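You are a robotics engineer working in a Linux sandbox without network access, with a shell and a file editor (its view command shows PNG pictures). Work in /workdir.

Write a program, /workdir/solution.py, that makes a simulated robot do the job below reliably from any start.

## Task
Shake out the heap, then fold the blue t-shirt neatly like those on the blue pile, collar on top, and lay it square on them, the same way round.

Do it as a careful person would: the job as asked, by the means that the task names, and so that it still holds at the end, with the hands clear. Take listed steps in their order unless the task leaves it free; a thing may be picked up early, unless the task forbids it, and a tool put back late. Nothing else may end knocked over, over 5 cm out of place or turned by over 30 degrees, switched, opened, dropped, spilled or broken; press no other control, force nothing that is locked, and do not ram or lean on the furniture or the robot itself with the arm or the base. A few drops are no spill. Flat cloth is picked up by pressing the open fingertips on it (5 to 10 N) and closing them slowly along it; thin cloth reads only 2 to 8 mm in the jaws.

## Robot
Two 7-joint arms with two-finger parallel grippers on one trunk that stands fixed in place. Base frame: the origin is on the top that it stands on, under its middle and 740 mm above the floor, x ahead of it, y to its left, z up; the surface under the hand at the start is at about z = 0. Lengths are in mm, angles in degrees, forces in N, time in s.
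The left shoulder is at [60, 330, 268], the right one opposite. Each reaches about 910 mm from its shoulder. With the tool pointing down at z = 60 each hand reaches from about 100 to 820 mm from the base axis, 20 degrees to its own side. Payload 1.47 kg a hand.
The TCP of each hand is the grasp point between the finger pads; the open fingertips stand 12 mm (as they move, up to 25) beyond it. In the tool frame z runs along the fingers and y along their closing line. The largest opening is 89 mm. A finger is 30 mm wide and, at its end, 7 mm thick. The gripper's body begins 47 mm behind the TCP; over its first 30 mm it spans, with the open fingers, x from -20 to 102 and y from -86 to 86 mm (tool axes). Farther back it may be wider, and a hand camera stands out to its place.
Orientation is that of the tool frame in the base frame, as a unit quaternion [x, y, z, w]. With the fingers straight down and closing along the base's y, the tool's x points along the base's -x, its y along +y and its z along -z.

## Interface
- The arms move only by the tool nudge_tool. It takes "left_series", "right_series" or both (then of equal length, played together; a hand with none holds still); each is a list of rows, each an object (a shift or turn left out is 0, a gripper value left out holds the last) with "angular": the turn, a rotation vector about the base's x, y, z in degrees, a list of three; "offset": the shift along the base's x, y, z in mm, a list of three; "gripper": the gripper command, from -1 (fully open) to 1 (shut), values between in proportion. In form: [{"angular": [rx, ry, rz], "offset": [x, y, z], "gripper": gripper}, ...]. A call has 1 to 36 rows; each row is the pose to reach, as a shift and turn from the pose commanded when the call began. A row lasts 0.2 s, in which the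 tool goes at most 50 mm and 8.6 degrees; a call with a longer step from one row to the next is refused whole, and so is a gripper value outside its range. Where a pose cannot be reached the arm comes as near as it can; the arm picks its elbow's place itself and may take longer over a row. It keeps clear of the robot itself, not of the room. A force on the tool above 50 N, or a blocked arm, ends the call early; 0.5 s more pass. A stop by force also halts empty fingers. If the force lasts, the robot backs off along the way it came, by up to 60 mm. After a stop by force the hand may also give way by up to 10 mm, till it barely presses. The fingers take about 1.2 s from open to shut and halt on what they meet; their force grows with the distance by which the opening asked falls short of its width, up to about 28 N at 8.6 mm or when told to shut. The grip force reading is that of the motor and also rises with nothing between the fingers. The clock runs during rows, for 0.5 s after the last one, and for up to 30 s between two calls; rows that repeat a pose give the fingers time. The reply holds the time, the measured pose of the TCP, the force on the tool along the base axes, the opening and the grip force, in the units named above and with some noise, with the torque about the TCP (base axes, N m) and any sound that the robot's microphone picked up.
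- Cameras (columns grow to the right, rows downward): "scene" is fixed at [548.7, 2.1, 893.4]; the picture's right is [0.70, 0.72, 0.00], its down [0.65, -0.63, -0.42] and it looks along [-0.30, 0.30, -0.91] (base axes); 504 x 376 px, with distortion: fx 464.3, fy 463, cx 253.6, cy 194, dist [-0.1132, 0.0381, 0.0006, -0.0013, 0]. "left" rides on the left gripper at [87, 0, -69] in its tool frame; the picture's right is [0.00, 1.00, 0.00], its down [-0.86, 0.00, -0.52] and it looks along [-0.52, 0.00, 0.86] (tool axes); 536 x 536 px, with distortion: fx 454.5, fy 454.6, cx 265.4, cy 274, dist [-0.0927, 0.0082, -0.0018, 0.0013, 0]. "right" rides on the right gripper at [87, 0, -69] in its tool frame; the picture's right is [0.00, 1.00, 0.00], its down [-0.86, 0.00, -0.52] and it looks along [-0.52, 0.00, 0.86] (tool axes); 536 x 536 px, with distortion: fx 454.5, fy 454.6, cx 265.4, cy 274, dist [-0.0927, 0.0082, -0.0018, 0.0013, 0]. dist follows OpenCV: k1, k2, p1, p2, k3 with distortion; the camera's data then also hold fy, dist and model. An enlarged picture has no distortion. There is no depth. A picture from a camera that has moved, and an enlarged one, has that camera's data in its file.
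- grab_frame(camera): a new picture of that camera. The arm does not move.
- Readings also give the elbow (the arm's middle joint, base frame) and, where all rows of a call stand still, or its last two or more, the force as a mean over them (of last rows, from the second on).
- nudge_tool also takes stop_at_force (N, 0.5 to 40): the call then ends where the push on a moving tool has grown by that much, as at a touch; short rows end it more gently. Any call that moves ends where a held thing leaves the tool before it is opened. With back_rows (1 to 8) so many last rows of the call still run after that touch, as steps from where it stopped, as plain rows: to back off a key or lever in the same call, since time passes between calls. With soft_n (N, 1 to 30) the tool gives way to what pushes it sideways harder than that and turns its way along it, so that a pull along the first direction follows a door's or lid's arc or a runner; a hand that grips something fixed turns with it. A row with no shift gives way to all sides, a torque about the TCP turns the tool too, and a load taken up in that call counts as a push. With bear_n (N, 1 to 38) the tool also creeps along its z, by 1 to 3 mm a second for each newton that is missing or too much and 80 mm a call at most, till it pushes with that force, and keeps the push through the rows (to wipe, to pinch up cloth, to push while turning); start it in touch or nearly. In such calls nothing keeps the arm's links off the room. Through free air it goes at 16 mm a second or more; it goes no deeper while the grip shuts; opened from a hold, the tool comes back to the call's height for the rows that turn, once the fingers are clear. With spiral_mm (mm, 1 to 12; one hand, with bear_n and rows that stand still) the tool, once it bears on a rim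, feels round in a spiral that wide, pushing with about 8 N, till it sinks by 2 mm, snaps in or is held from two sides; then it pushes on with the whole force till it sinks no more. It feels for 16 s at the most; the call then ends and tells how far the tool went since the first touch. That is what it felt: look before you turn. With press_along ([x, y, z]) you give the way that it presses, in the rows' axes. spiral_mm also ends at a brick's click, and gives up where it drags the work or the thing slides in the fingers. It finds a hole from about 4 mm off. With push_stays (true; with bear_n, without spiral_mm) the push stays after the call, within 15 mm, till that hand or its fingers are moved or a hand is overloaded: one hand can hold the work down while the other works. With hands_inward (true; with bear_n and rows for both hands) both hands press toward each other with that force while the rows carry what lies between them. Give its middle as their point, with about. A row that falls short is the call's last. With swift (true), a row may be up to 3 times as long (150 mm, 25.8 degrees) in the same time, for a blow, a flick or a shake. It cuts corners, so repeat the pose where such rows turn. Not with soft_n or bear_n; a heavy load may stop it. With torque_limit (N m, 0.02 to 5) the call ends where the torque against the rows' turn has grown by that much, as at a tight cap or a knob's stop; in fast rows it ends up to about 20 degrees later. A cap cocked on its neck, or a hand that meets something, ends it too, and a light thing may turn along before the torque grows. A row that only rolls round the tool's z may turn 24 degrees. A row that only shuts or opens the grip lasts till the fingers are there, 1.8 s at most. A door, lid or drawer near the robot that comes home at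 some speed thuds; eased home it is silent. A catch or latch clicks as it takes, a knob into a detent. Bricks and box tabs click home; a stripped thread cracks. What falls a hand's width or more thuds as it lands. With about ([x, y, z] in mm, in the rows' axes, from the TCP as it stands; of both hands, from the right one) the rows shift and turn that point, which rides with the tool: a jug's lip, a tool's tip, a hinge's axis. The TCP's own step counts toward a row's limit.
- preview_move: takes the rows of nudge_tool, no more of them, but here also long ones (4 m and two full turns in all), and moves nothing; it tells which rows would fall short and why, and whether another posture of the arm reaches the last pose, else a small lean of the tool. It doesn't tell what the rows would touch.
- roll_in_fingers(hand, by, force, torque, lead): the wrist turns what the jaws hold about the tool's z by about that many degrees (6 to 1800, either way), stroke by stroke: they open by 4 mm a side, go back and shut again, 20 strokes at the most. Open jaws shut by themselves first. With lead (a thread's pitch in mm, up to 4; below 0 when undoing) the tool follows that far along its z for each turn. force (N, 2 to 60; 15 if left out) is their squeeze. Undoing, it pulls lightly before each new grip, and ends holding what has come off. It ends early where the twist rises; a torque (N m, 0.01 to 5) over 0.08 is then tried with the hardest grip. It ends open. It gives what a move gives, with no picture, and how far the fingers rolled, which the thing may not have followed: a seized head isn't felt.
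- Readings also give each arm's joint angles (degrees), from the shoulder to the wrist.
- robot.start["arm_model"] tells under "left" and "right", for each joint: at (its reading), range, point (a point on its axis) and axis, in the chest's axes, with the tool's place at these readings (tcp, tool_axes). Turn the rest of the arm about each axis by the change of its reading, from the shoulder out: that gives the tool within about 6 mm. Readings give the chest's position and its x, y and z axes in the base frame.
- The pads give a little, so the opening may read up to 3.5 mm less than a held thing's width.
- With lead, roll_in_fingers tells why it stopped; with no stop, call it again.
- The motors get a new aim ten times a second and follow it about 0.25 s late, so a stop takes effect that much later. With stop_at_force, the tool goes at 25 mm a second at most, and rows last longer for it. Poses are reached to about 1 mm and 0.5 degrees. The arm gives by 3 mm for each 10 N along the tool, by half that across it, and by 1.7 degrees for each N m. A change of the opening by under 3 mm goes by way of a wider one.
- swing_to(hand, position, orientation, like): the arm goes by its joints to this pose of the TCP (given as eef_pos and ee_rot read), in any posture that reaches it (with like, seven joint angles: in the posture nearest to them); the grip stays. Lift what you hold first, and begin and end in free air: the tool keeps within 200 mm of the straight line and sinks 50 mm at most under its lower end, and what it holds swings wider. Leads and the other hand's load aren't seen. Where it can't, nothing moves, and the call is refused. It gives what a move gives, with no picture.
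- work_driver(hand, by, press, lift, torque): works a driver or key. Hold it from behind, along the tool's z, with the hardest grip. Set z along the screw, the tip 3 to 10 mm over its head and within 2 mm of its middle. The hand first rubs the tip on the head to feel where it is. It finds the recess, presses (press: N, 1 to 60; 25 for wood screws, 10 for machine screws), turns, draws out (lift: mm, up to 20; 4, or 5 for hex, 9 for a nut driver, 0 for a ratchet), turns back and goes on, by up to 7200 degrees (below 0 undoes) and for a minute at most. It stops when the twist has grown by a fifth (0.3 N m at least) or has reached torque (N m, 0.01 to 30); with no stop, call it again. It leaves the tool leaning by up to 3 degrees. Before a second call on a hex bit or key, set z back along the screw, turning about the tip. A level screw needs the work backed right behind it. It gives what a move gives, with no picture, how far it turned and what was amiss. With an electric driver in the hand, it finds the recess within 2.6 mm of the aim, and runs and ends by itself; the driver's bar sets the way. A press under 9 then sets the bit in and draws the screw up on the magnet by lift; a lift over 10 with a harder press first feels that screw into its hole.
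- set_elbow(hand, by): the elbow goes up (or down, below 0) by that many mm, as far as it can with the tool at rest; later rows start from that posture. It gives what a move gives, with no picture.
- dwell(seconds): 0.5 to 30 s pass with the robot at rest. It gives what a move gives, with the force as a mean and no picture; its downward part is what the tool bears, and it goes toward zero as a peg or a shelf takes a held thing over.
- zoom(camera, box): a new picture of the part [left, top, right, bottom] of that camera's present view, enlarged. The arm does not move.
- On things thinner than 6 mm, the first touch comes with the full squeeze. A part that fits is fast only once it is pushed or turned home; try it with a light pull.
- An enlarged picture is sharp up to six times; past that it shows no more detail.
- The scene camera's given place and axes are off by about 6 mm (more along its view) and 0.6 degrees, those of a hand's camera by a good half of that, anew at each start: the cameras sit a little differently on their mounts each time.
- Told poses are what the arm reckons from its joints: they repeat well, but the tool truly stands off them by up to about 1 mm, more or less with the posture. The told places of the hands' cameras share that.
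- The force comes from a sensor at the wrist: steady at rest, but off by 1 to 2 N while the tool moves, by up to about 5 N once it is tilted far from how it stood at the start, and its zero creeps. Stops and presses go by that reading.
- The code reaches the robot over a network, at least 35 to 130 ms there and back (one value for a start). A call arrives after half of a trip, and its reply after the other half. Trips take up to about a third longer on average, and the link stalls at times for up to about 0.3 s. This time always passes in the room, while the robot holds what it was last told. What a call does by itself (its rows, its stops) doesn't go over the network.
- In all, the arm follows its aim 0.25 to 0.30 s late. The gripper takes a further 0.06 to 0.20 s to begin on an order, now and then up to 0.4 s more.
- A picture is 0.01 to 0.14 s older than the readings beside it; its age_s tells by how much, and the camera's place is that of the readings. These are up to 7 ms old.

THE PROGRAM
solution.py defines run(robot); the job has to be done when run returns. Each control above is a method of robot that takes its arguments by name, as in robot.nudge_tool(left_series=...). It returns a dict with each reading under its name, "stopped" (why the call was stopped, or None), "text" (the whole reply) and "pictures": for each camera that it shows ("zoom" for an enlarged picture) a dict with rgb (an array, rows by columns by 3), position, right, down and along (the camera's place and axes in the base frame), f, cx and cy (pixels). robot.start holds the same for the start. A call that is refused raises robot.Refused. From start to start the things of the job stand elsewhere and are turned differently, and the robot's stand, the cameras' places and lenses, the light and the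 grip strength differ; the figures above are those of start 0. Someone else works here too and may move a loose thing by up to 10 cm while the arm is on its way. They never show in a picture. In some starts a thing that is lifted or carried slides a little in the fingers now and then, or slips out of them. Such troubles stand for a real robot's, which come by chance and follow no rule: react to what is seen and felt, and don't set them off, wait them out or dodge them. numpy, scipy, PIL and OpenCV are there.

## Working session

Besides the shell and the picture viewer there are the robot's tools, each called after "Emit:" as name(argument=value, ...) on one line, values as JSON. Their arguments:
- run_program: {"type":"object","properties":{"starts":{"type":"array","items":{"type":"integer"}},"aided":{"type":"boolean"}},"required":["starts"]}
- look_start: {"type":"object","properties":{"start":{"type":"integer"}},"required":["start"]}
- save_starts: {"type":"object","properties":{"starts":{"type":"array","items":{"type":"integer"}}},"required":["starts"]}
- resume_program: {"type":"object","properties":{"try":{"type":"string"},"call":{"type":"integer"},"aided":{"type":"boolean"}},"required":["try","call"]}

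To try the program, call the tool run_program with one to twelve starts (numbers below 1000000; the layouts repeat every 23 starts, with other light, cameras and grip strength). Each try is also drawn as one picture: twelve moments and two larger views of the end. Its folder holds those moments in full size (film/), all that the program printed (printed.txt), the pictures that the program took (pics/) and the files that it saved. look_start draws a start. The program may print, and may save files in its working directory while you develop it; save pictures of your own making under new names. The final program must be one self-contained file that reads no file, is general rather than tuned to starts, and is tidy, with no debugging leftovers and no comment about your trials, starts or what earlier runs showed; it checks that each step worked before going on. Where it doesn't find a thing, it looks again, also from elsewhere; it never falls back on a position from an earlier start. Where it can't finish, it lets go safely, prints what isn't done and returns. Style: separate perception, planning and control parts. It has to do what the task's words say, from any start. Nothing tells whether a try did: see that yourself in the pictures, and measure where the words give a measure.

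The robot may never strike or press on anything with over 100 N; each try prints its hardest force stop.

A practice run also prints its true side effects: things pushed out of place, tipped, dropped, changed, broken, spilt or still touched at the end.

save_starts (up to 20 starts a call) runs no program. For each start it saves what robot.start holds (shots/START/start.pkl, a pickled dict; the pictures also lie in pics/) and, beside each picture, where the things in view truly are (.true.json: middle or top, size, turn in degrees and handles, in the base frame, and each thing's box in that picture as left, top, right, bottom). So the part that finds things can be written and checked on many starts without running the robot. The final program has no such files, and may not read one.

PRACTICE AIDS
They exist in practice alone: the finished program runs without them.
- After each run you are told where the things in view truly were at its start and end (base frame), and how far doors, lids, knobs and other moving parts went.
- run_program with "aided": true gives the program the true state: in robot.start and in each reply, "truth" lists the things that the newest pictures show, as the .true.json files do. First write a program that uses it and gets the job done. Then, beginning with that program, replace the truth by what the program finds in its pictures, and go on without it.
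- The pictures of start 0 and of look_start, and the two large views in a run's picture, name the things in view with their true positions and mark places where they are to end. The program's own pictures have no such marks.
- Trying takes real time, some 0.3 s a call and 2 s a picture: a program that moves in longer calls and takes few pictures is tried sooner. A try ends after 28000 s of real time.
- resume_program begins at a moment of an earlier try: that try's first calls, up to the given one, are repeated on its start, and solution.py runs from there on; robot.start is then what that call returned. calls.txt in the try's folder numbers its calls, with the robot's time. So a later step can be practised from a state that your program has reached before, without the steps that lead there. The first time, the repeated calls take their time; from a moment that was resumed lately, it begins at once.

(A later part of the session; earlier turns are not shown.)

View /workdir/view/a.png

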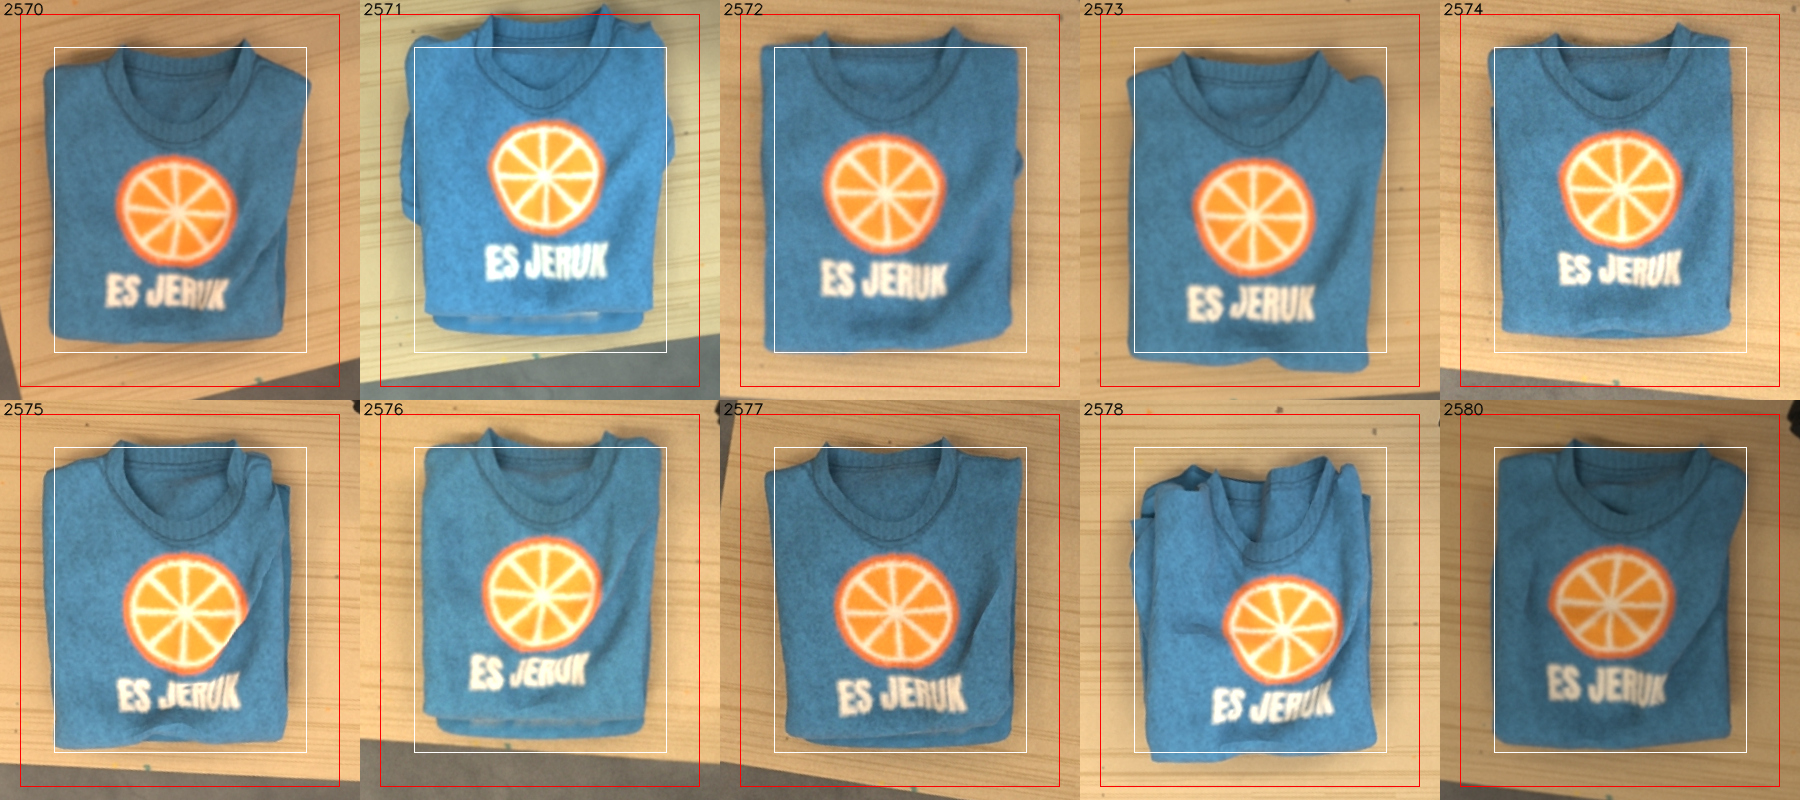

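View /workdir/view/b.png

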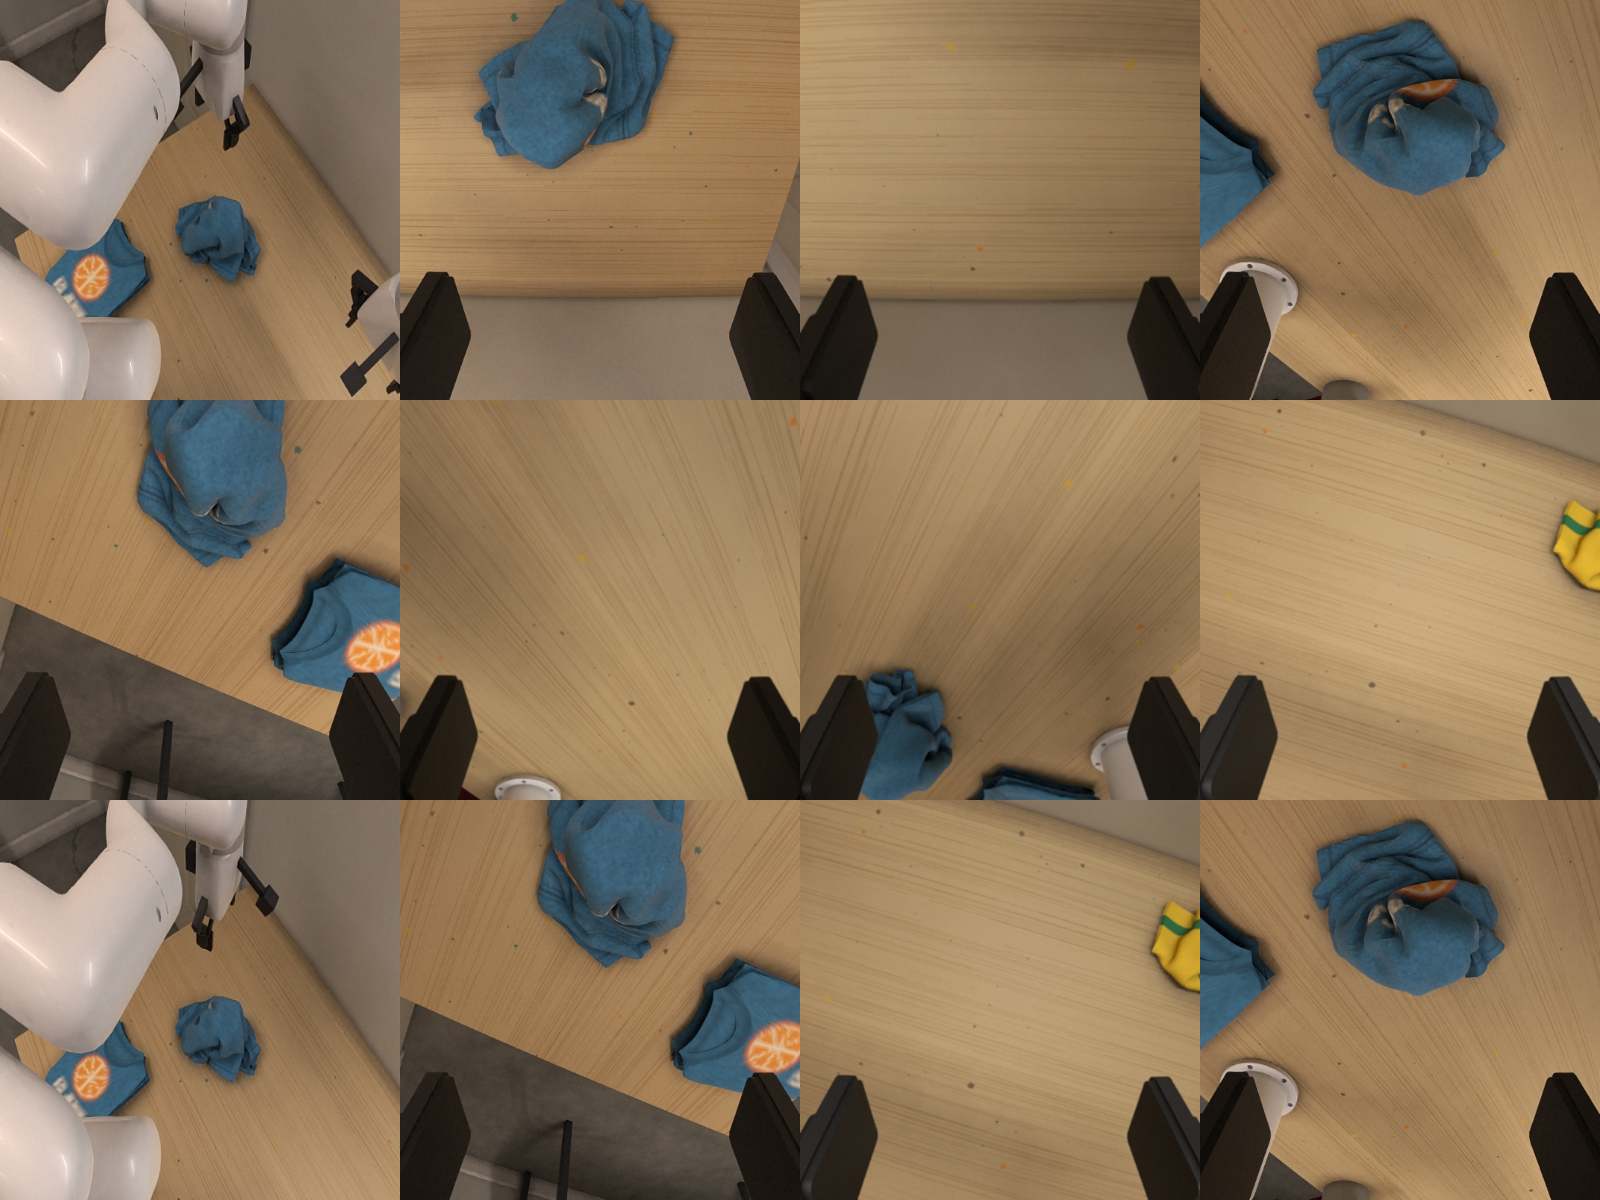

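```bash
cd /workdir/dev; awk '{printf "%s:%s:%s ",$1,$2,substr($4,1,5)}' ../runs/049_start2579/calls.txt | cut -c1-4500; echo; for s in 047_start2520 047_start2527 048_start2537 048_start2539 048_start2556 047_start2518 047_start2519 047_start2524 048_start2538 048_start2534 048_start2536; do echo $s $(grep -h "pile \[" ../runs/$s/log.txt | head -1); sed -n '/transfer: bundle/,/inspect/p' ../runs/$s/log.txt | grep -B1 -m1 stop_at_force | cut -c1-250 | sed 's/r\[.*F[0-9]* //' ; done
```

```text
1:0.1:grab_ 2:0.2:grab_ 3:0.3:grab_ 4:3.5:swing 5:3.6:grab_ 6:6.8:swing 7:6.9:grab_ 8:10.1:swing 9:10.2:grab_ 10:13.4:swing 11:13.4:grab_ 12:17.8:swing 13:17.9:grab_ 14:19.6:nudge 15:19.7:grab_ 16:26.2:swing 17:26.3:grab_ 18:38.7:nudge 19:40.7:swing 20:42.5:swing 21:42.5:grab_ 22:44.0:nudge 23:46.5:nudge 24:48.5:nudge 25:51.0:nudge 26:53.2:swing 27:54.8:nudge 28:54.9:grab_ 29:58.3:nudge 30:60.5:swing 31:66.7:swing 32:66.7:grab_ 33:66.9:grab_ 34:68.3:nudge 35:70.8:nudge 36:73.8:nudge 37:76.4:nudge 38:79.5:nudge 39:83.2:nudge 40:85.6:nudge 41:86.9:swing 42:91.9:swing 43:93.5:nudge 44:93.6:grab_ 45:97.8:nudge 46:100.9:swing 47:102.9:swing 48:103.0:grab_ 49:103.1:grab_ 50:104.6:nudge 51:107.0:nudge 52:110.5:nudge 53:113.2:nudge 54:116.1:nudge 55:118.2:swing 56:119.6:swing 57:121.5:nudge 58:121.6:grab_ 59:123.5:nudge 60:125.5:swing 61:125.6:grab_ 62:127.2:nudge 63:129.6:nudge 64:133.1:nudge 65:135.5:nudge 66:136.7:swing 67:138.7:swing 68:138.8:grab_ 69:143.4:nudge 70:145.9:swing 71:147.7:swing 72:150.4:swing 73:150.5:grab_ 74:150.6:grab_ 75:152.1:nudge 76:154.5:nudge 77:157.9:nudge 78:161.4:nudge 79:164.1:swing 80:166.2:swing 81:168.1:nudge 82:168.2:grab_ 83:171.1:nudge 84:173.6:swing 85:176.7:swing 86:176.8:grab_ 87:177.0:grab_ 88:178.4:nudge 89:180.9:nudge 90:184.3:nudge 91:187.0:nudge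 92:189.8:swing 93:191.4:swing 94:193.2:nudge 95:193.3:grab_ 96:195.7:nudge 97:198.4:nudge 98:200.6:swing 99:200.7:grab_ 100:200.8:grab_ 101:201.7:nudge 102:205.9:swing 103:208.1:swing 104:209.5:nudge 105:209.6:grab_ 106:212.0:nudge 107:216.3:nudge 108:217.7:swing 109:217.8:grab_ 110:217.9:grab_ 111:219.6:nudge 112:222.5:swing 113:223.8:swing 114:225.3:nudge 115:225.4:grab_ 116:228.2:nudge 117:230.7:nudge 118:232.1:swing 119:232.2:grab_ 120:232.3:grab_ 121:233.2:nudge 122:235.3:swing 123:237.4:swing 124:238.9:nudge 125:239.0:grab_ 126:271.4:nudge 127:273.4:swing 128:275.2:swing 129:275.4:grab_ 130:275.5:grab_ 131:276.9:nudge 132:279.4:nudge 133:283.1:nudge 134:284.9:nudge 135:288.7:nudge 136:292.4:nudge 137:293.2:nudge 138:294.7:nudge 139:296.1:nudge 140:296.2:grab_ 141:296.3:grab_ 142:296.4:grab_ 143:299.6:swing 144:299.7:grab_ 145:302.6:swing 146:302.7:grab_ 147:305.9:swing 148:306.0:grab_ 149:309.1:swing 150:309.2:grab_ 151:314.1:swing 152:316.0:nudge 153:316.1:grab_ 154:318.2:swing 155:319.6:swing 156:319.7:grab_ 157:322.5:nudge 158:325.5:swing 159:327.9:swing 160:328.0:grab_ 161:328.1:grab_ 162:329.9:nudge 163:332.3:nudge 164:336.4:nudge 165:339.2:nudge 166:341.8:nudge 167:344.7:swing 168:346.3:swing 169:348.7:nudge 170:348.8:grab_ 171:356.0:nudge 172:359.0:nudge 173:362.1:swing 174:363.8:nudge 175:363.9:grab_ 176:370.4:nudge 177:373.2:nudge 178:375.5:swing 179:377.2:nudge 180:377.3:grab_ 181:383.5:nudge 182:386.4:nudge 183:389.6:swing 184:391.2:nudge 185:391.3:grab_ 186:397.2:nudge 187:399.9:nudge 188:403.1:swing 189:404.7:nudge 190:404.8:grab_ 191:410.4:nudge 192:413.2:nudge 193:416.3:swing 194:417.9:nudge 195:418.0:grab_ 196:425.4:nudge 197:428.2:nudge 198:430.6:swing 199:432.2:nudge 200:432.3:grab_ 201:439.1:nudge 202:442.1:nudge 203:445.2:swing 204:447.1:nudge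 205:447.2:grab_ 206:454.3:nudge 207:457.2:nudge 208:460.3:swing 209:461.9:nudge 210:462.0:grab_ 211:468.9:nudge 212:471.9:nudge 213:475.0:swing 214:476.6:nudge 215:476.7:grab_ 216:483.8:nudge 217:486.6:nudge 218:488.8:swing 219:490.5:nudge 220:490.6:grab_ 221:498.4:nudge 222:501.4:nudge 223:504.5:swing 224:506.4:nudge 225:506.5:grab_ 226:514.2:nudge 227:517.0:nudge 228:519.4:swing 229:521.0:nudge 230:521.1:grab_ 231:526.9:nudge 232:529.9:nudge 233:533.1:swing 234:534.7:nudge 235:534.8:grab_ 236:541.2:nudge 237:544.2:nudge 238:546.5:swing 239:548.1:nudge 240:548.4:grab_ 241:554.4:nudge 242:557.4:nudge 243:560.6:swing 244:562.2:nudge 245:562.4:grab_ 246:568.6:nudge 247:571.4:nudge 248:574.6:swing 249:576.2:nudge 250:576.3:grab_ 251:583.4:nudge 252:586.1:nudge 253:589.3:swing 254:591.0:nudge 255:591.1:grab_ 256:598.2:nudge 257:601.0:nudge 258:604.1:swing 259:605.8:nudge 260:605.9:grab_ 261:613.9:nudge 262:617.5:nudge 263:621.4:swing 264:623.0:nudge 265:623.1:grab_ 266:629.6:nudge 267:632.8:nudge 

047_start2520 >> pile [346. 503.] 138.5 218 178 34
#111 [1145] t=216.4 nudge 14  l[294, 549, 102] g4.0 F0 
#112 [1164] t=218.4 nudge 3 ['stop_at_force'] l[276, 566, 78] g4.0 F0 
047_start2527 >> pile [311. 426.] 126.3 217 178 32
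#121 [1251] t=223.8 nudge 3  l[265, 487, 100] g4.4 F1 
#122 [1292] t=225.9 nudge 3 ['stop_at_force'] l[252, 506, 76] g4.4 F2 
048_start2537 >> pile [330. 454.] 133.6 216 177 34
#100 [2039] t=192.5 nudge 5  l[283, 503, 102] g6.4 F1 
#101 [2070] t=194.6 nudge 3 ['stop_at_force'] l[266, 522, 78] g6.4 F2 
048_start2539 >> pile [366. 482.] 128.0 218 178 32
#107 [1993] t=218.4 nudge 11  l[320, 540, 101] g5.2 F1 
#108 [2022] t=220.4 nudge 3 ['stop_at_force'] l[305, 559, 76] g5.2 F2 
048_start2556 >> pile [ 622. -213.] 35.1 216 177 40
#120 [2267] t=242.6 nudge 17  l[435, 191, 240] g88.8 F0 
#121 [2281] t=244.7 nudge 3 ['stop_at_force'] l[435, 191, 240] g88.8 F0 
047_start2518 >> pile [412. 525.] 143.7 219 179 37
#113 [1277] t=213.3 nudge 23  l[355, 565, 106] g4.4 F0 
#114 [1309] t=215.2 nudge 3 ['stop_at_force'] l[335, 580, 81] g4.4 F1 
047_start2519 >> pile [293. 429.] 135.2 218 179 34
#107 [1103] t=210.1 nudge 5  l[241, 480, 104] g4.3 F1 
#108 [1126] t=212.1 nudge 3 ['stop_at_force'] l[223, 499, 78] g4.3 F1 
047_start2524 >> pile [497. 610.] 120.1 218 179 29
#121 [1351] t=232.5 nudge 17  l[463, 667, 97] g3.6 F0 
#122 [1384] t=234.6 nudge 3 ['stop_at_force'] l[450, 688, 73] g3.6 F1 
048_start2538 >> pile [290. 433.] 135.3 218 178 44
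#110 [1984] t=214.9 nudge 5  l[238, 484, 112] g4.4 F0 
#111 [2007] t=217.0 nudge 3 ['stop_at_force'] l[221, 502, 88] g4.4 F1 
048_start2534 >> pile [416. 528.] 142.3 218 178 38
#110 [2045] t=227.3 nudge 23  l[359, 570, 105] g4.4 F0 
#111 [2072] t=229.5 nudge 3 ['stop_at_force'] l[340, 586, 82] g4.4 F1 
048_start2536 >> pile [359. 490.] 132.5 217 177 36
#108 [2052] t=210.1 nudge 11  l[311, 540, 104] g4.4 F1 
#109 [2078] t=212.2 nudge 3 ['stop_at_force'] l[295, 559, 80] g4.4 F1 
```

View /workdir/runs/049_start2579/film.png

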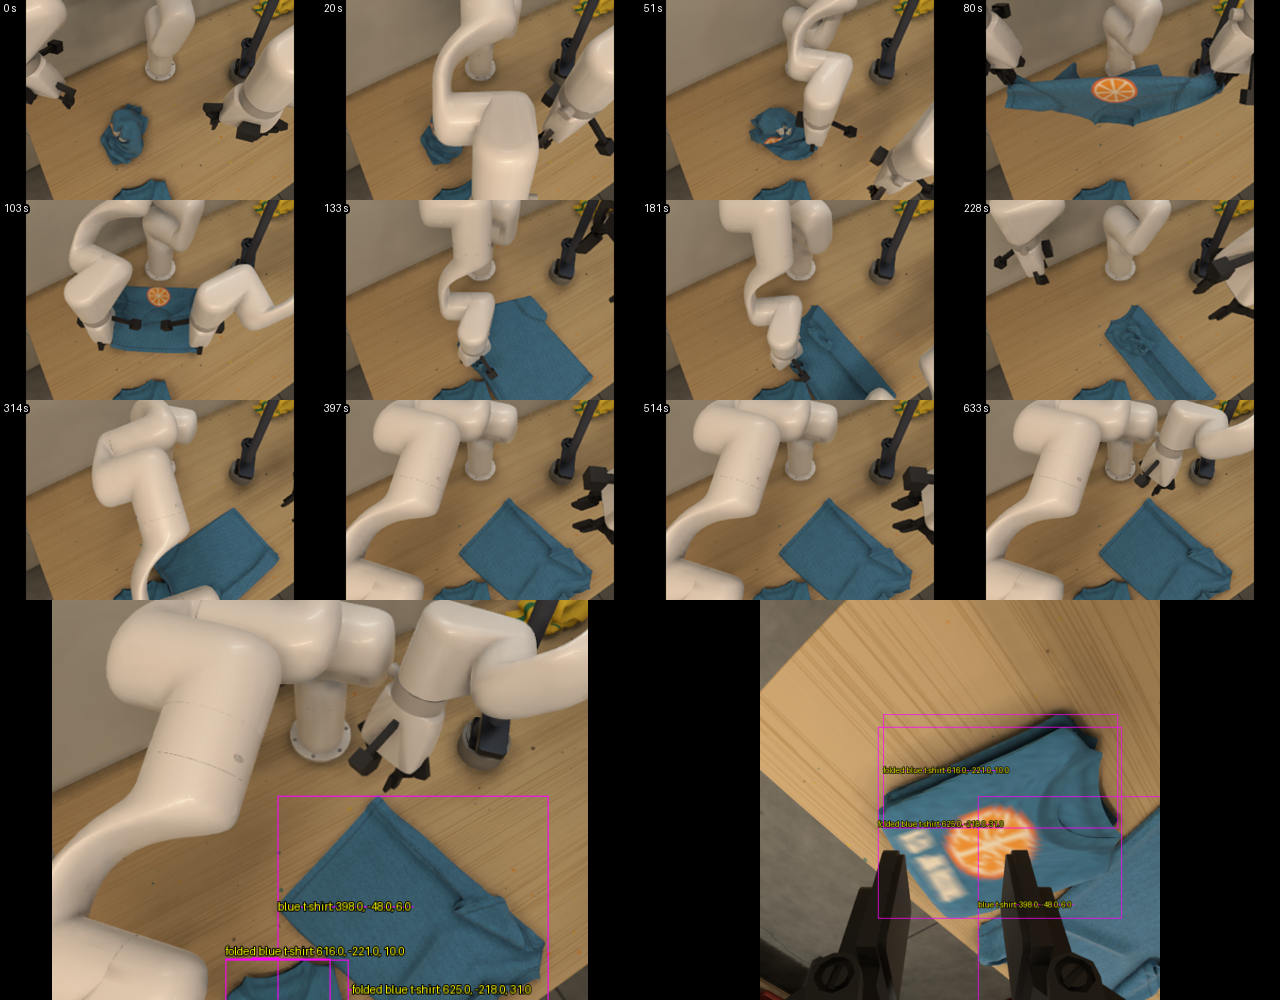

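```bash
cd /workdir/dev; ls parts; wc -l parts/* final.py; cat build.sh
```

```text
a_head.py
b_perception.py
c_arms.py
d_cloth.py
e_control.py
f_job.py
   195 parts/a_head.py
   351 parts/b_perception.py
   332 parts/c_arms.py
   408 parts/d_cloth.py
   168 parts/e_control.py
   527 parts/f_job.py
  1963 final.py
  3944 total
#!/bin/bash
cd /workdir/dev; cat parts/*.py > main.py; grep -v '# dbg$' main.py > final.py
```

```bash
cd /workdir/dev; cat ../solution.py | sed -n 1,520p
```

```text
"""Shake out a heaped t-shirt, fold it and lay it on the pile of folded ones.

Lengths are in mm and angles in degrees, in the robot's base frame. Places on the shirt are given as
(s, t): s runs from the neck toward the hem and t across from the middle line.
"""
import itertools
from dataclasses import dataclass, field, replace

import cv2
import numpy as np
from scipy import ndimage, optimize
from scipy.spatial import cKDTree
from scipy.spatial.transform import Rotation

HANDS = ("left", "right")
OPEN = 89.0
CAMERA_IN_TOOL = np.array([87.0, 0.0, -69.0])
CAMERA_TILT = 31.1

# The t-shirt lying flat: half of its outline from the neck to the hem.
SHIRT_LENGTH = 445.0
SHIRT_HALF_WIDTH = 160.0
HALF_OUTLINE = np.array([(0, 50), (42, 131), (108, 244), (190, 195), (183, 160), (SHIRT_LENGTH, 160)])
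OUTLINE = np.vstack([HALF_OUTLINE, HALF_OUTLINE[::-1] * [1, -1]])


class Setback(Exception):
    """A step did not work; the job goes on from a new look."""


# ---------------------------------------------------------------------------------------------------
# Geometry
# ---------------------------------------------------------------------------------------------------

def norm(v):
    return np.linalg.norm(v, axis=-1)


def unit(v):
    return np.asarray(v, float) / max(norm(v), 1e-9)


def heading(v):
    return float(np.degrees(np.arctan2(v[1], v[0])))


def direction(angle):
    return np.stack([np.cos(np.radians(angle)), np.sin(np.radians(angle))], -1)


def wrap(angle):
    return (angle + 180.0) % 360.0 - 180.0


def other(hand):
    return HANDS[1 - HANDS.index(hand)]


def lifted(xy, z):
    xy = np.asarray(xy, float)
    return np.concatenate([xy, np.full(xy.shape[:-1] + (1,), float(z))], -1)


def densify(polygon, step):
    """Points along a closed polygon, at most step apart."""
    sides = zip(polygon, np.roll(polygon, -1, 0))
    return np.vstack([np.linspace(a, b, int(norm(b - a) / step) + 1, endpoint=False) for a, b in sides])


def surroundings(points, margin):
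    """Points round the convex hull of the given ones, a margin away from it."""
    grown = (points[:, None] + margin * direction(np.arange(0, 360, 45))).reshape(-1, 2).astype(np.float32)
    return densify(cv2.approxPolyDP(cv2.convexHull(grown), 5, True)[:, 0].astype(float), 50)


@dataclass
class Frame:
    """Axes on the table: s along the angle, t to the left of it."""
    origin: np.ndarray
    angle: float

    @property
    def along(self):
        return direction(self.angle)

    @property
    def across(self):
        return direction(self.angle + 90.0)

    def at(self, s, t):
        return self.origin + s * self.along + t * self.across

    def world(self, points):
        return self.origin + np.asarray(points, float) @ np.array([self.along, self.across])

    def local(self, points):
        return (np.asarray(points, float) - self.origin) @ np.array([self.along, self.across]).T


@dataclass
class Box:
    """A rectangle on the table: from the frame's origin along s, and to both sides of it."""
    frame: Frame
    length: float
    width: float
    height: float = 0.0

    @property
    def centre(self):
        return self.frame.at(self.length / 2, 0)

    def corners(self, margin=0.0):
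        a, b, t = -margin, self.length + margin, self.width / 2 + margin
        return self.frame.world([(a, -t), (b, -t), (b, t), (a, t)])

    def distance(self, points):
        """How far the points lie outside (below zero: inside)."""
        over = np.abs(self.frame.local(points) - [self.length / 2, 0]) - [self.length / 2, self.width / 2]
        return norm(np.maximum(over, 0)) + np.minimum(over.max(-1), 0)


@dataclass
class Spheres:
    """A body roughly filled with spheres."""
    centres: np.ndarray
    radii: np.ndarray

    @staticmethod
    def join(parts):
        return Spheres(np.vstack([p.centres for p in parts]), np.concatenate([p.radii for p in parts]))

    def gap_to(self, body):
        return float((norm(self.centres[:, None] - body.centres) - self.radii[:, None] - body.radii).min())

    def gap_to_sight(self, eye, points):
        """For each point, how far the line of sight to it passes the spheres."""
        rays, centres = points - eye, self.centres - eye
        length2 = (rays ** 2).sum(-1)[..., None]
        inner = rays @ centres.T
        share = np.clip(inner / length2, 0, 1)
        distance2 = (centres ** 2).sum(-1) - 2 * share * inner + share ** 2 * length2
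        return (np.sqrt(np.maximum(distance2, 0)) - self.radii).min(-1)


@dataclass
class Pose:
    """A hand's pose: its TCP, its turn about the vertical, how far its fingers lean and how far they open."""
    position: np.ndarray
    yaw: float
    gap: float
    lean: np.ndarray = field(default_factory=lambda: np.zeros(2))

    @staticmethod
    def of(position, axes, gap, near_yaw):
        lean = np.degrees(np.arccos(np.clip(-axes[2, 2], -1, 1))) * unit(axes[:2, 2])
        return Pose(position, near_yaw + wrap(heading(-tilt(lean).T @ axes[:, 0]) - near_yaw), gap, lean)

    @property
    def axes(self):
        return tilt(self.lean) @ turn_matrix([0, 0, np.radians(self.yaw)]) @ np.diag([-1.0, 1.0, -1.0])

    def moved(self, xy=(0, 0), z=0.0, **changes):
        return replace(self, position=self.position + [xy[0], xy[1], z], **changes)

    def toward(self, goal, share):
        pairs = zip((self.position, self.yaw, self.gap, self.lean), (goal.position, goal.yaw, goal.gap, goal.lean))
        return Pose(*(a + (b - a) * share for a, b in pairs))

    def turn_to(self, goal):
        return float(np.hypot(goal.yaw - self.yaw, norm(goal.lean - self.lean)))


def turn_matrix(vector):
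    return cv2.Rodrigues(np.array(vector, float))[0]


def turn_vector(matrix):
    return cv2.Rodrigues(matrix)[0].ravel()


def tilt(lean):
    return turn_matrix(np.radians([lean[1], -lean[0], 0.0]))


def tips_beyond_tcp(gap):
    """The fingertips reach farther as they shut."""
    return np.sqrt(55.0 ** 2 - (gap / 2 - 9.0) ** 2) - 30.0


def fingertips(xy, z, closing, gap=0.0, lean=(0.0, 0.0)):
    """The pose with the fingertips at a place, closing along a heading."""
    pose = Pose(lifted(xy, z), closing - 90.0, gap, np.array(lean, float))
    return replace(pose, position=pose.position - tips_beyond_tcp(gap) * pose.axes[:, 2])


# ---------------------------------------------------------------------------------------------------
# Perception
# ---------------------------------------------------------------------------------------------------

@dataclass
class Shot:
    """A picture, whether a hand's camera took it, and the robot's links that may stand in it."""
    picture: dict
    on_hand: bool
    links: Spheres = None

    def project(self, points):
        """Pixels of points in space, and whether each is in view (open fingers hide two corners)."""
        camera = self.picture
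        rays = np.asarray(points, float) - camera["position"]
        depth = np.maximum(rays @ camera["along"], 1e-3)
        x, y = rays @ camera["right"] / depth, rays @ camera["down"] / depth
        r2 = np.minimum(x * x + y * y, 1.5)
        k1, k2, p1, p2, k3 = camera.get("dist", np.zeros(5))
        gain = 1 + r2 * (k1 + r2 * (k2 + r2 * k3))
        u = camera["cx"] + camera["f"] * (x * gain + 2 * p1 * x * y + p2 * (r2 + 2 * x * x))
        v = camera["cy"] + camera.get("fy", camera["f"]) * (y * gain + 2 * p2 * x * y + p1 * (r2 + 2 * y * y))
        rows, columns = camera["rgb"].shape[:2]
        seen = (r2 < 1.5) & (u > 1) & (u < columns - 2) & (v > 1) & (v < rows - 2)
        if self.on_hand:
            seen &= (np.abs(x) < np.maximum(0.33, 0.46 - 0.33 * y)) | (y < 0.15)
        return u, v, seen


def wood_colour(picture):
    """The table's colour in this picture: the median of its warm, but not orange, pixels."""
    pixels = cv2.resize(picture["rgb"], None, fx=0.25, fy=0.25, interpolation=cv2.INTER_AREA).reshape(-1, 3) + 1.0
    warmth = np.log(pixels[:, 0] / pixels[:, 2])
    usable = (warmth < 1.0) & (pixels[:, 0] > 60)
    warm = usable & (warmth > np.percentile(warmth[usable], 85) - 0.12) if usable.any() else ~usable
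    return np.median(pixels[warm], 0)


class TopView:
    """A picture redrawn as seen from straight above on a level plane, and sorted by colour."""

    def __init__(self, shot, centre, half, height=0.0, cell=2.0):
        self.shot, self.cell, self.height = shot, cell, height
        picture = shot.picture
        self.corner = np.asarray(centre, float) - half
        self.camera = np.asarray(picture["position"], float)
        steps = np.arange(0.0, 2 * half, cell)
        self.xy = self.corner + np.stack(np.meshgrid(steps, steps), -1)
        u, v, self.seen = shot.project(lifted(self.xy, height))
        if shot.links is not None:
            gaps = shot.links.gap_to_sight(self.camera, lifted(self.xy[2::4, 2::4], height))
            self.seen &= cv2.resize(gaps, self.seen.shape) > 0
        source = cv2.GaussianBlur(picture["rgb"].astype(np.float32), (0, 0), 0.4 * cell) + 1.0
        self.rgb = cv2.remap(source, u.astype(np.float32), v.astype(np.float32), cv2.INTER_LINEAR,
                             borderMode=cv2.BORDER_REPLICATE)
        red, green, blue = np.moveaxis(self.rgb / wood_colour(picture), -1, 0)
        self.warmth = np.log(red / blue)
        self.brightness = red
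        self.blue = self.seen & (self.warmth < -0.65) & (green > 1.35 * red) & (blue > 0.25)
        self.orange = self.seen & (self.warmth > 0.3) & (red > 1.12 * green) & (red > 0.6)
        self.wood = self.seen & (np.abs(self.warmth) < 0.25) & (np.abs(np.log(red / green)) < 0.12)

    def cells(self, points):
        return (np.asarray(points, float) - self.corner) / self.cell

    def sample(self, image, points):
        x, y = np.moveaxis(self.cells(points), -1, 0)
        return ndimage.map_coordinates(image.astype(np.float32), [y, x], order=1, mode="nearest")

    def disk(self, radius):
        size = 2 * max(1, round(radius / self.cell)) + 1
        return cv2.getStructuringElement(cv2.MORPH_ELLIPSE, (size, size))

    def patches(self, allowed):
        """The pieces of blue cloth, print included, the largest first."""
        mask = cv2.morphologyEx((self.blue & allowed).astype(np.uint8), cv2.MORPH_OPEN, self.disk(2))
        orange = cv2.morphologyEx((self.orange & allowed).astype(np.uint8), cv2.MORPH_OPEN, self.disk(4))
        mask = cv2.morphologyEx(mask | orange, cv2.MORPH_CLOSE, self.disk(4))
        mask |= cv2.morphologyEx(mask, cv2.MORPH_CLOSE, self.disk(24)) & cv2.dilate(orange, self.disk(24))
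        mask = cv2.morphologyEx(ndimage.binary_fill_holes(mask).astype(np.uint8), cv2.MORPH_OPEN, self.disk(4))
        labels, count = ndimage.label(mask)
        found = [labels == i + 1 for i in range(count)]
        found = [Patch(self, m) for m in found if (m & self.blue).sum() * self.cell ** 2 > 2500]
        return sorted(found, key=lambda patch: -patch.area)


class Patch:
    """One connected piece of cloth in a top view."""

    def __init__(self, view, mask):
        self.view, self.mask = view, mask
        self.points = view.xy[mask]
        self.area = len(self.points) * view.cell ** 2
        self.centre = self.points.mean(0)
        contours = cv2.findContours(mask.astype(np.uint8), cv2.RETR_EXTERNAL, cv2.CHAIN_APPROX_NONE)[0]
        self.outline = max(contours, key=len)[:, 0] * view.cell + view.corner
        inside = ndimage.distance_transform_edt(np.pad(mask, 1))[1:-1, 1:-1]
        self.depth = np.where(mask, inside - 0.5, 0.5 - ndimage.distance_transform_edt(~mask)) * view.cell
        self.whole = bool(np.all(view.seen[(self.depth > -6) & (self.depth <= 0)])
                          and not (mask[[0, -1]].any() or mask[:, [0, -1]].any()))
        pale = mask & ~view.blue & (self.depth > 5) & (view.brightness > 0.6)
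        pale = cv2.blur(pale.astype(np.float32), (3, 3)) > 0.4
        disc = cv2.morphologyEx(ndimage.binary_fill_holes(pale).astype(np.uint8), cv2.MORPH_OPEN, view.disk(20))
        self.emblem = view.xy[disc > 0]
        self.lettering = view.xy[pale & (cv2.dilate(disc, view.disk(8)) == 0)]

    def depth_at(self, points):
        """How far the points lie inside the cloth (below zero: outside)."""
        return self.view.sample(self.depth, points)

    def shows_print(self):
        return (len(self.emblem) + len(self.lettering)) * self.view.cell ** 2 > 300

    def extreme(self, way, band=6.0):
        """The middle of the part of the outline that lies farthest along a direction."""
        reach = self.outline @ way
        return self.outline[reach > reach.max() - band].mean(0)

    def corners(self):
        """The outline's convex corners: where the least of a ring round it lies on the cloth."""
        ring = 24.0 * direction(np.arange(0, 360, 10))
        covered = np.clip(0.5 + self.depth_at(self.outline[:, None] + ring) / 6, 0, 1).mean(1)
        sharpest = covered == ndimage.minimum_filter1d(covered, int(50 / self.view.cell), mode="wrap")
        return self.outline[sharpest & (covered < 0.43)]

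    def print_frame(self):
        """A frame at the emblem with s toward the hem, or None if the print does not show in full."""
        if min(len(self.emblem), len(self.lettering)) * self.view.cell ** 2 < 500:
            return None
        return Frame(self.emblem.mean(0), heading(self.lettering.mean(0) - self.emblem.mean(0)))


@dataclass
class Table:
    """The table top as half planes (outward normal, offset); walls are the edges with no drop behind."""
    edges: list
    walls: list

    def inside(self, points):
        return self._within(self.edges, points)

    def wall_distance(self, points):
        return self._within(self.walls, points)

    @staticmethod
    def _within(edges, points):
        return np.min([offset - points @ normal for normal, offset in edges] + [np.full(points.shape[:-1], 1e4)], 0)


def find_table(shots):
    """Fit a rectangle to what looks like wood, and tell which of its edges are walls."""
    def woodiness(view):
        cloth = cv2.dilate(cv2.morphologyEx(view.blue.astype(np.uint8), cv2.MORPH_CLOSE, view.disk(56)), view.disk(16))
        judged = view.seen & (view.brightness > 0.22) & (view.wood | (cloth == 0))
        return np.where(judged, np.clip((view.warmth + 0.15) / 0.05, -1, 1), np.nan)

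    views = [TopView(shot, (250, 0), 1000, cell=8.0) for shot in shots]
    scores = [woodiness(view) for view in views]
    judged = np.isfinite(scores)
    wood = np.where(judged, scores, -1).max(0)
    share = np.nansum(scores, 0) / np.maximum(judged.sum(0), 1)
    known = judged.any(0)
    points, score = views[0].xy[known], (0.6 * wood + 0.4 * share)[known]

    def best_rectangle(angle):
        bins = np.arange(-1500, 1500, 6.0)
        frame = Frame(np.zeros(2), angle)
        counts = np.histogram2d(*frame.local(points).T, bins=(bins, bins), weights=score)[0]
        middle = int(np.searchsorted(bins, 0))
        spans = [slice(middle - 40, middle + 40)] * 2
        for axis in (0, 1) * 3:
            profile = counts[:, spans[1]].sum(1) if axis == 0 else counts[spans[0]].sum(0)
            total = np.r_[0, np.cumsum(profile + 1e-3)]
            end = int(np.argmax(total - np.minimum.accumulate(total)))
            spans[axis] = slice(int(np.argmin(total[:end + 1])), end)
        edges = [(direction(angle + turn), offset) for turn, offset in (
            (0, bins[spans[0].stop]), (180, -bins[spans[0].start]),
            (90, bins[spans[1].stop]), (270, -bins[spans[1].start]))]
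        return counts[spans[0], spans[1]].sum(), angle, edges

    rough = max(map(best_rectangle, np.arange(0, 90, 3.0)), key=lambda fit: fit[0])[1]
    edges = max(map(best_rectangle, rough + np.arange(-2, 2.1, 0.5)), key=lambda fit: fit[0])[2]
    return Table(edges, [edge for edge in edges if is_wall(views, *edge)])


def is_wall(views, normal, offset):
    """A wall is all about as bright as the wood before it; beyond a free edge the darker floor shows."""
    shades = []
    for view in views:
        beyond = view.xy @ normal - offset
        strip = view.seen & (beyond > 20) & (beyond < 110)
        before = view.xy[strip] - np.outer(beyond[strip] + 35, normal)
        on_wood = view.sample(view.wood, before) > 0.9
        shades += list(view.brightness[strip][on_wood] / view.sample(view.brightness, before)[on_wood])
    return len(shades) > 200 and np.percentile(shades, 20) > 0.71


class Ground:
    """What the pictures so far tell of the table top: where it is clear, and where other things lie."""

    def __init__(self):
        self.view, self.clear, self.coloured, self.odd = None, False, False, 0

    def add(self, shot):
        view = self.view = TopView(shot, (250, 0), 800, cell=8.0)
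        clear = view.wood | (cv2.dilate(view.blue.astype(np.uint8), view.disk(48)) > 0)
        grey = np.abs(view.warmth + 0.45) < 0.3
        self.clear = self.clear | clear
        self.coloured = self.coloured | (view.seen & ~clear & ~grey & (view.brightness > 0.3))
        self.odd = self.odd + (view.seen & ~clear)

    def things(self, table):
        taken = (self.coloured | (self.odd > 1)) & ~self.clear & (table.inside(self.view.xy) > 25)
        return self.view.xy[cv2.morphologyEx(taken.astype(np.uint8), cv2.MORPH_OPEN, self.view.disk(16)) > 0]

    def share_unseen(self, points):
        return float((self.view.sample(self.clear | (self.odd > 0), points) < 0.5).mean())


def fit_box(patch, angle, spread=12.0):
    """The rectangle along the patch's straight edges, with its s axis near the given angle."""
    def edges_at(turn):
        local = Frame(patch.centre, turn).local(patch.outline)
        size = np.ptp(local, axis=0)
        middle = (local.max(0) + local.min(0)) / 2
        found, scatter = [], 0.0
        for axis, sign in itertools.product((0, 1), (-1, 1)):
            on_edge = ((np.abs(local[:, 1 - axis] - middle[1 - axis]) < 0.36 * size[1 - axis])
                       & (sign * (local[:, axis] - middle[axis]) > 0))
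            values = sign * local[on_edge, axis] if on_edge.any() else size[axis:axis + 1] / 2
            neckline = axis == 0 and sign < 0
            found.append(sign * (np.percentile(values, 90 if neckline else 50) + patch.view.cell / 2))
            scatter += 0.0 if neckline else np.abs(values - np.median(values)).mean()
        return scatter, turn, found

    _, turn, (top, bottom, right, left) = min(map(edges_at, angle + np.arange(-spread, spread + 0.1, 0.5)),
                                              key=lambda fit: fit[0])
    return Box(Frame(Frame(patch.centre, turn).at(top, (left + right) / 2), turn), bottom - top, left - right)


def folded_shirt(patch):
    """The box of a folded shirt that lies print up, s from the collar on; None if the patch is no such thing."""
    if patch.print_frame() is None:
        return None
    box = fit_box(patch, patch.print_frame().angle)
    filled = 0.85 < patch.area / (box.length * box.width) < 1.12
    return replace(box, height=patch.view.height) if filled and 0.97 < box.length / box.width < 1.5 else None


def emblem_height(first, second):
    """The emblem's height from two views of it: where the two lines of sight come nearest."""
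    rows, values = [], []
    for patch in (first, second):
        ray = unit(lifted(patch.emblem.mean(0), patch.view.height) - patch.view.camera)
        rows.append(np.eye(3) - np.outer(ray, ray))
        values.append(rows[-1] @ patch.view.camera)
    return float(np.linalg.lstsq(np.vstack(rows), np.concatenate(values), rcond=None)[0][2])


def find_hem(patch):
    """A frame at the middle of the hem with s pointing out of the shirt, and the hem's width; or None."""
    across, side = np.linspace(-0.9, 0.9, 15), np.linspace(-150, -15, 10)
    marks, chest = np.vstack([patch.emblem, patch.lettering]), patch.print_frame()
    best, lowest = None, 17.0
    for a, b in itertools.permutations(patch.corners() if patch.area > 78000 else [], 2):
        frame, width = Frame((a + b) / 2, heading(a - b) - 90), norm(a - b)
        if not 0.82 < width / (2 * SHIRT_HALF_WIDTH) < 1.1 or patch.depth_at(frame.at(-80, 0)[None])[0] < 40:
            continue
        bulge = patch.depth_at(frame.world(np.c_[0 * across, across * width / 2]))
        misfits = [np.abs(bulge - np.clip(bulge[7], -22, 22) * (1 - across ** 2)).mean()]
        for sign in (1, -1):
            misfits.append(min(np.abs(patch.depth_at(frame.world(np.c_[side, sign * width / 2 + slant * side]))).mean()
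                               for slant in np.linspace(-0.15, 0.15, 5)))
        mirrored = frame.world(frame.local(patch.points[::7]) * [1, -1])
        cost = np.mean(misfits) + 40 * (patch.depth_at(mirrored) < -10).mean()
        if patch.shows_print():
            s, t = frame.local(marks.mean(0))
            cost += 0.1 * abs(t) + 0.1 * max(0.0, s + 170)
        if chest is not None:
            cost += 0.3 * max(0.0, abs(wrap(chest.angle - frame.angle)) - 30)
        if cost < lowest:
            best, lowest = (frame, width), cost
    return best


def differs(patch, view, judged):
    """Whether a part of a new view shows the cloth otherwise than the patch has it."""
    depth = patch.depth_at(view.xy)
    changed = judged & ((view.blue & (depth < -16)) | (view.wood & (depth > 16)))
    return changed.sum() * view.cell ** 2 > 500


def fit_shirt(patch, guess, open_sides=(1, -1)):
    """Fit the shirt's neck, and the shoulders and seams of its open sides; gives its frame and the misfit."""
    neck = np.vstack([np.linspace((4, 10), (0, 50), 4), np.linspace((4, 58), (12, 73), 2)])
    flank = np.vstack([np.linspace((20, 89), (42, 131), 4),
                       np.linspace((220, SHIRT_HALF_WIDTH), (390, SHIRT_HALF_WIDTH), 10)])
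    model = np.vstack([neck, neck * [1, -1]] + [flank * [1, side] for side in open_sides])
    fit = optimize.least_squares(lambda x: patch.depth_at(Frame(x[:2] - 1000, x[2] - 1000).world(model)),
                                 np.r_[guess.origin, guess.angle] + 1000, loss="soft_l1", f_scale=4.0,
                                 x_scale=[1, 1, 0.3], diff_step=3e-4)
    return Frame(fit.x[:2] - 1000, fit.x[2] - 1000), float(np.abs(fit.fun).mean())


def edge_along(patch, start, way, span=14.0):
    """How far the cloth reaches from a point along a heading, over a finger's width."""
    ahead, aside = Frame(start, way).local(patch.outline).T
    near = (np.abs(aside) < span) & (ahead > 0)
    return float(np.percentile(ahead[near], 70)) if near.any() else 0.0


def shape_flaw(patch, box, length, width):
    """What keeps folded cloth in its box from having a length and a width, or None."""
    if abs(box.width - width) > 26:
        return "its width is not that of the pile"
    if abs(box.length - length) > 0.12 * length:
        return "its length does not suit the pile"
    if np.abs(box.frame.local(patch.outline)[:, 1]).max() > box.width / 2 + 18:
        return "a piece of it sticks out"
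    return None


@dataclass
class Stacking:
    """How a shirt lies on the pile: its emblem's place, how far a ridge narrows that, and its overhang."""
```

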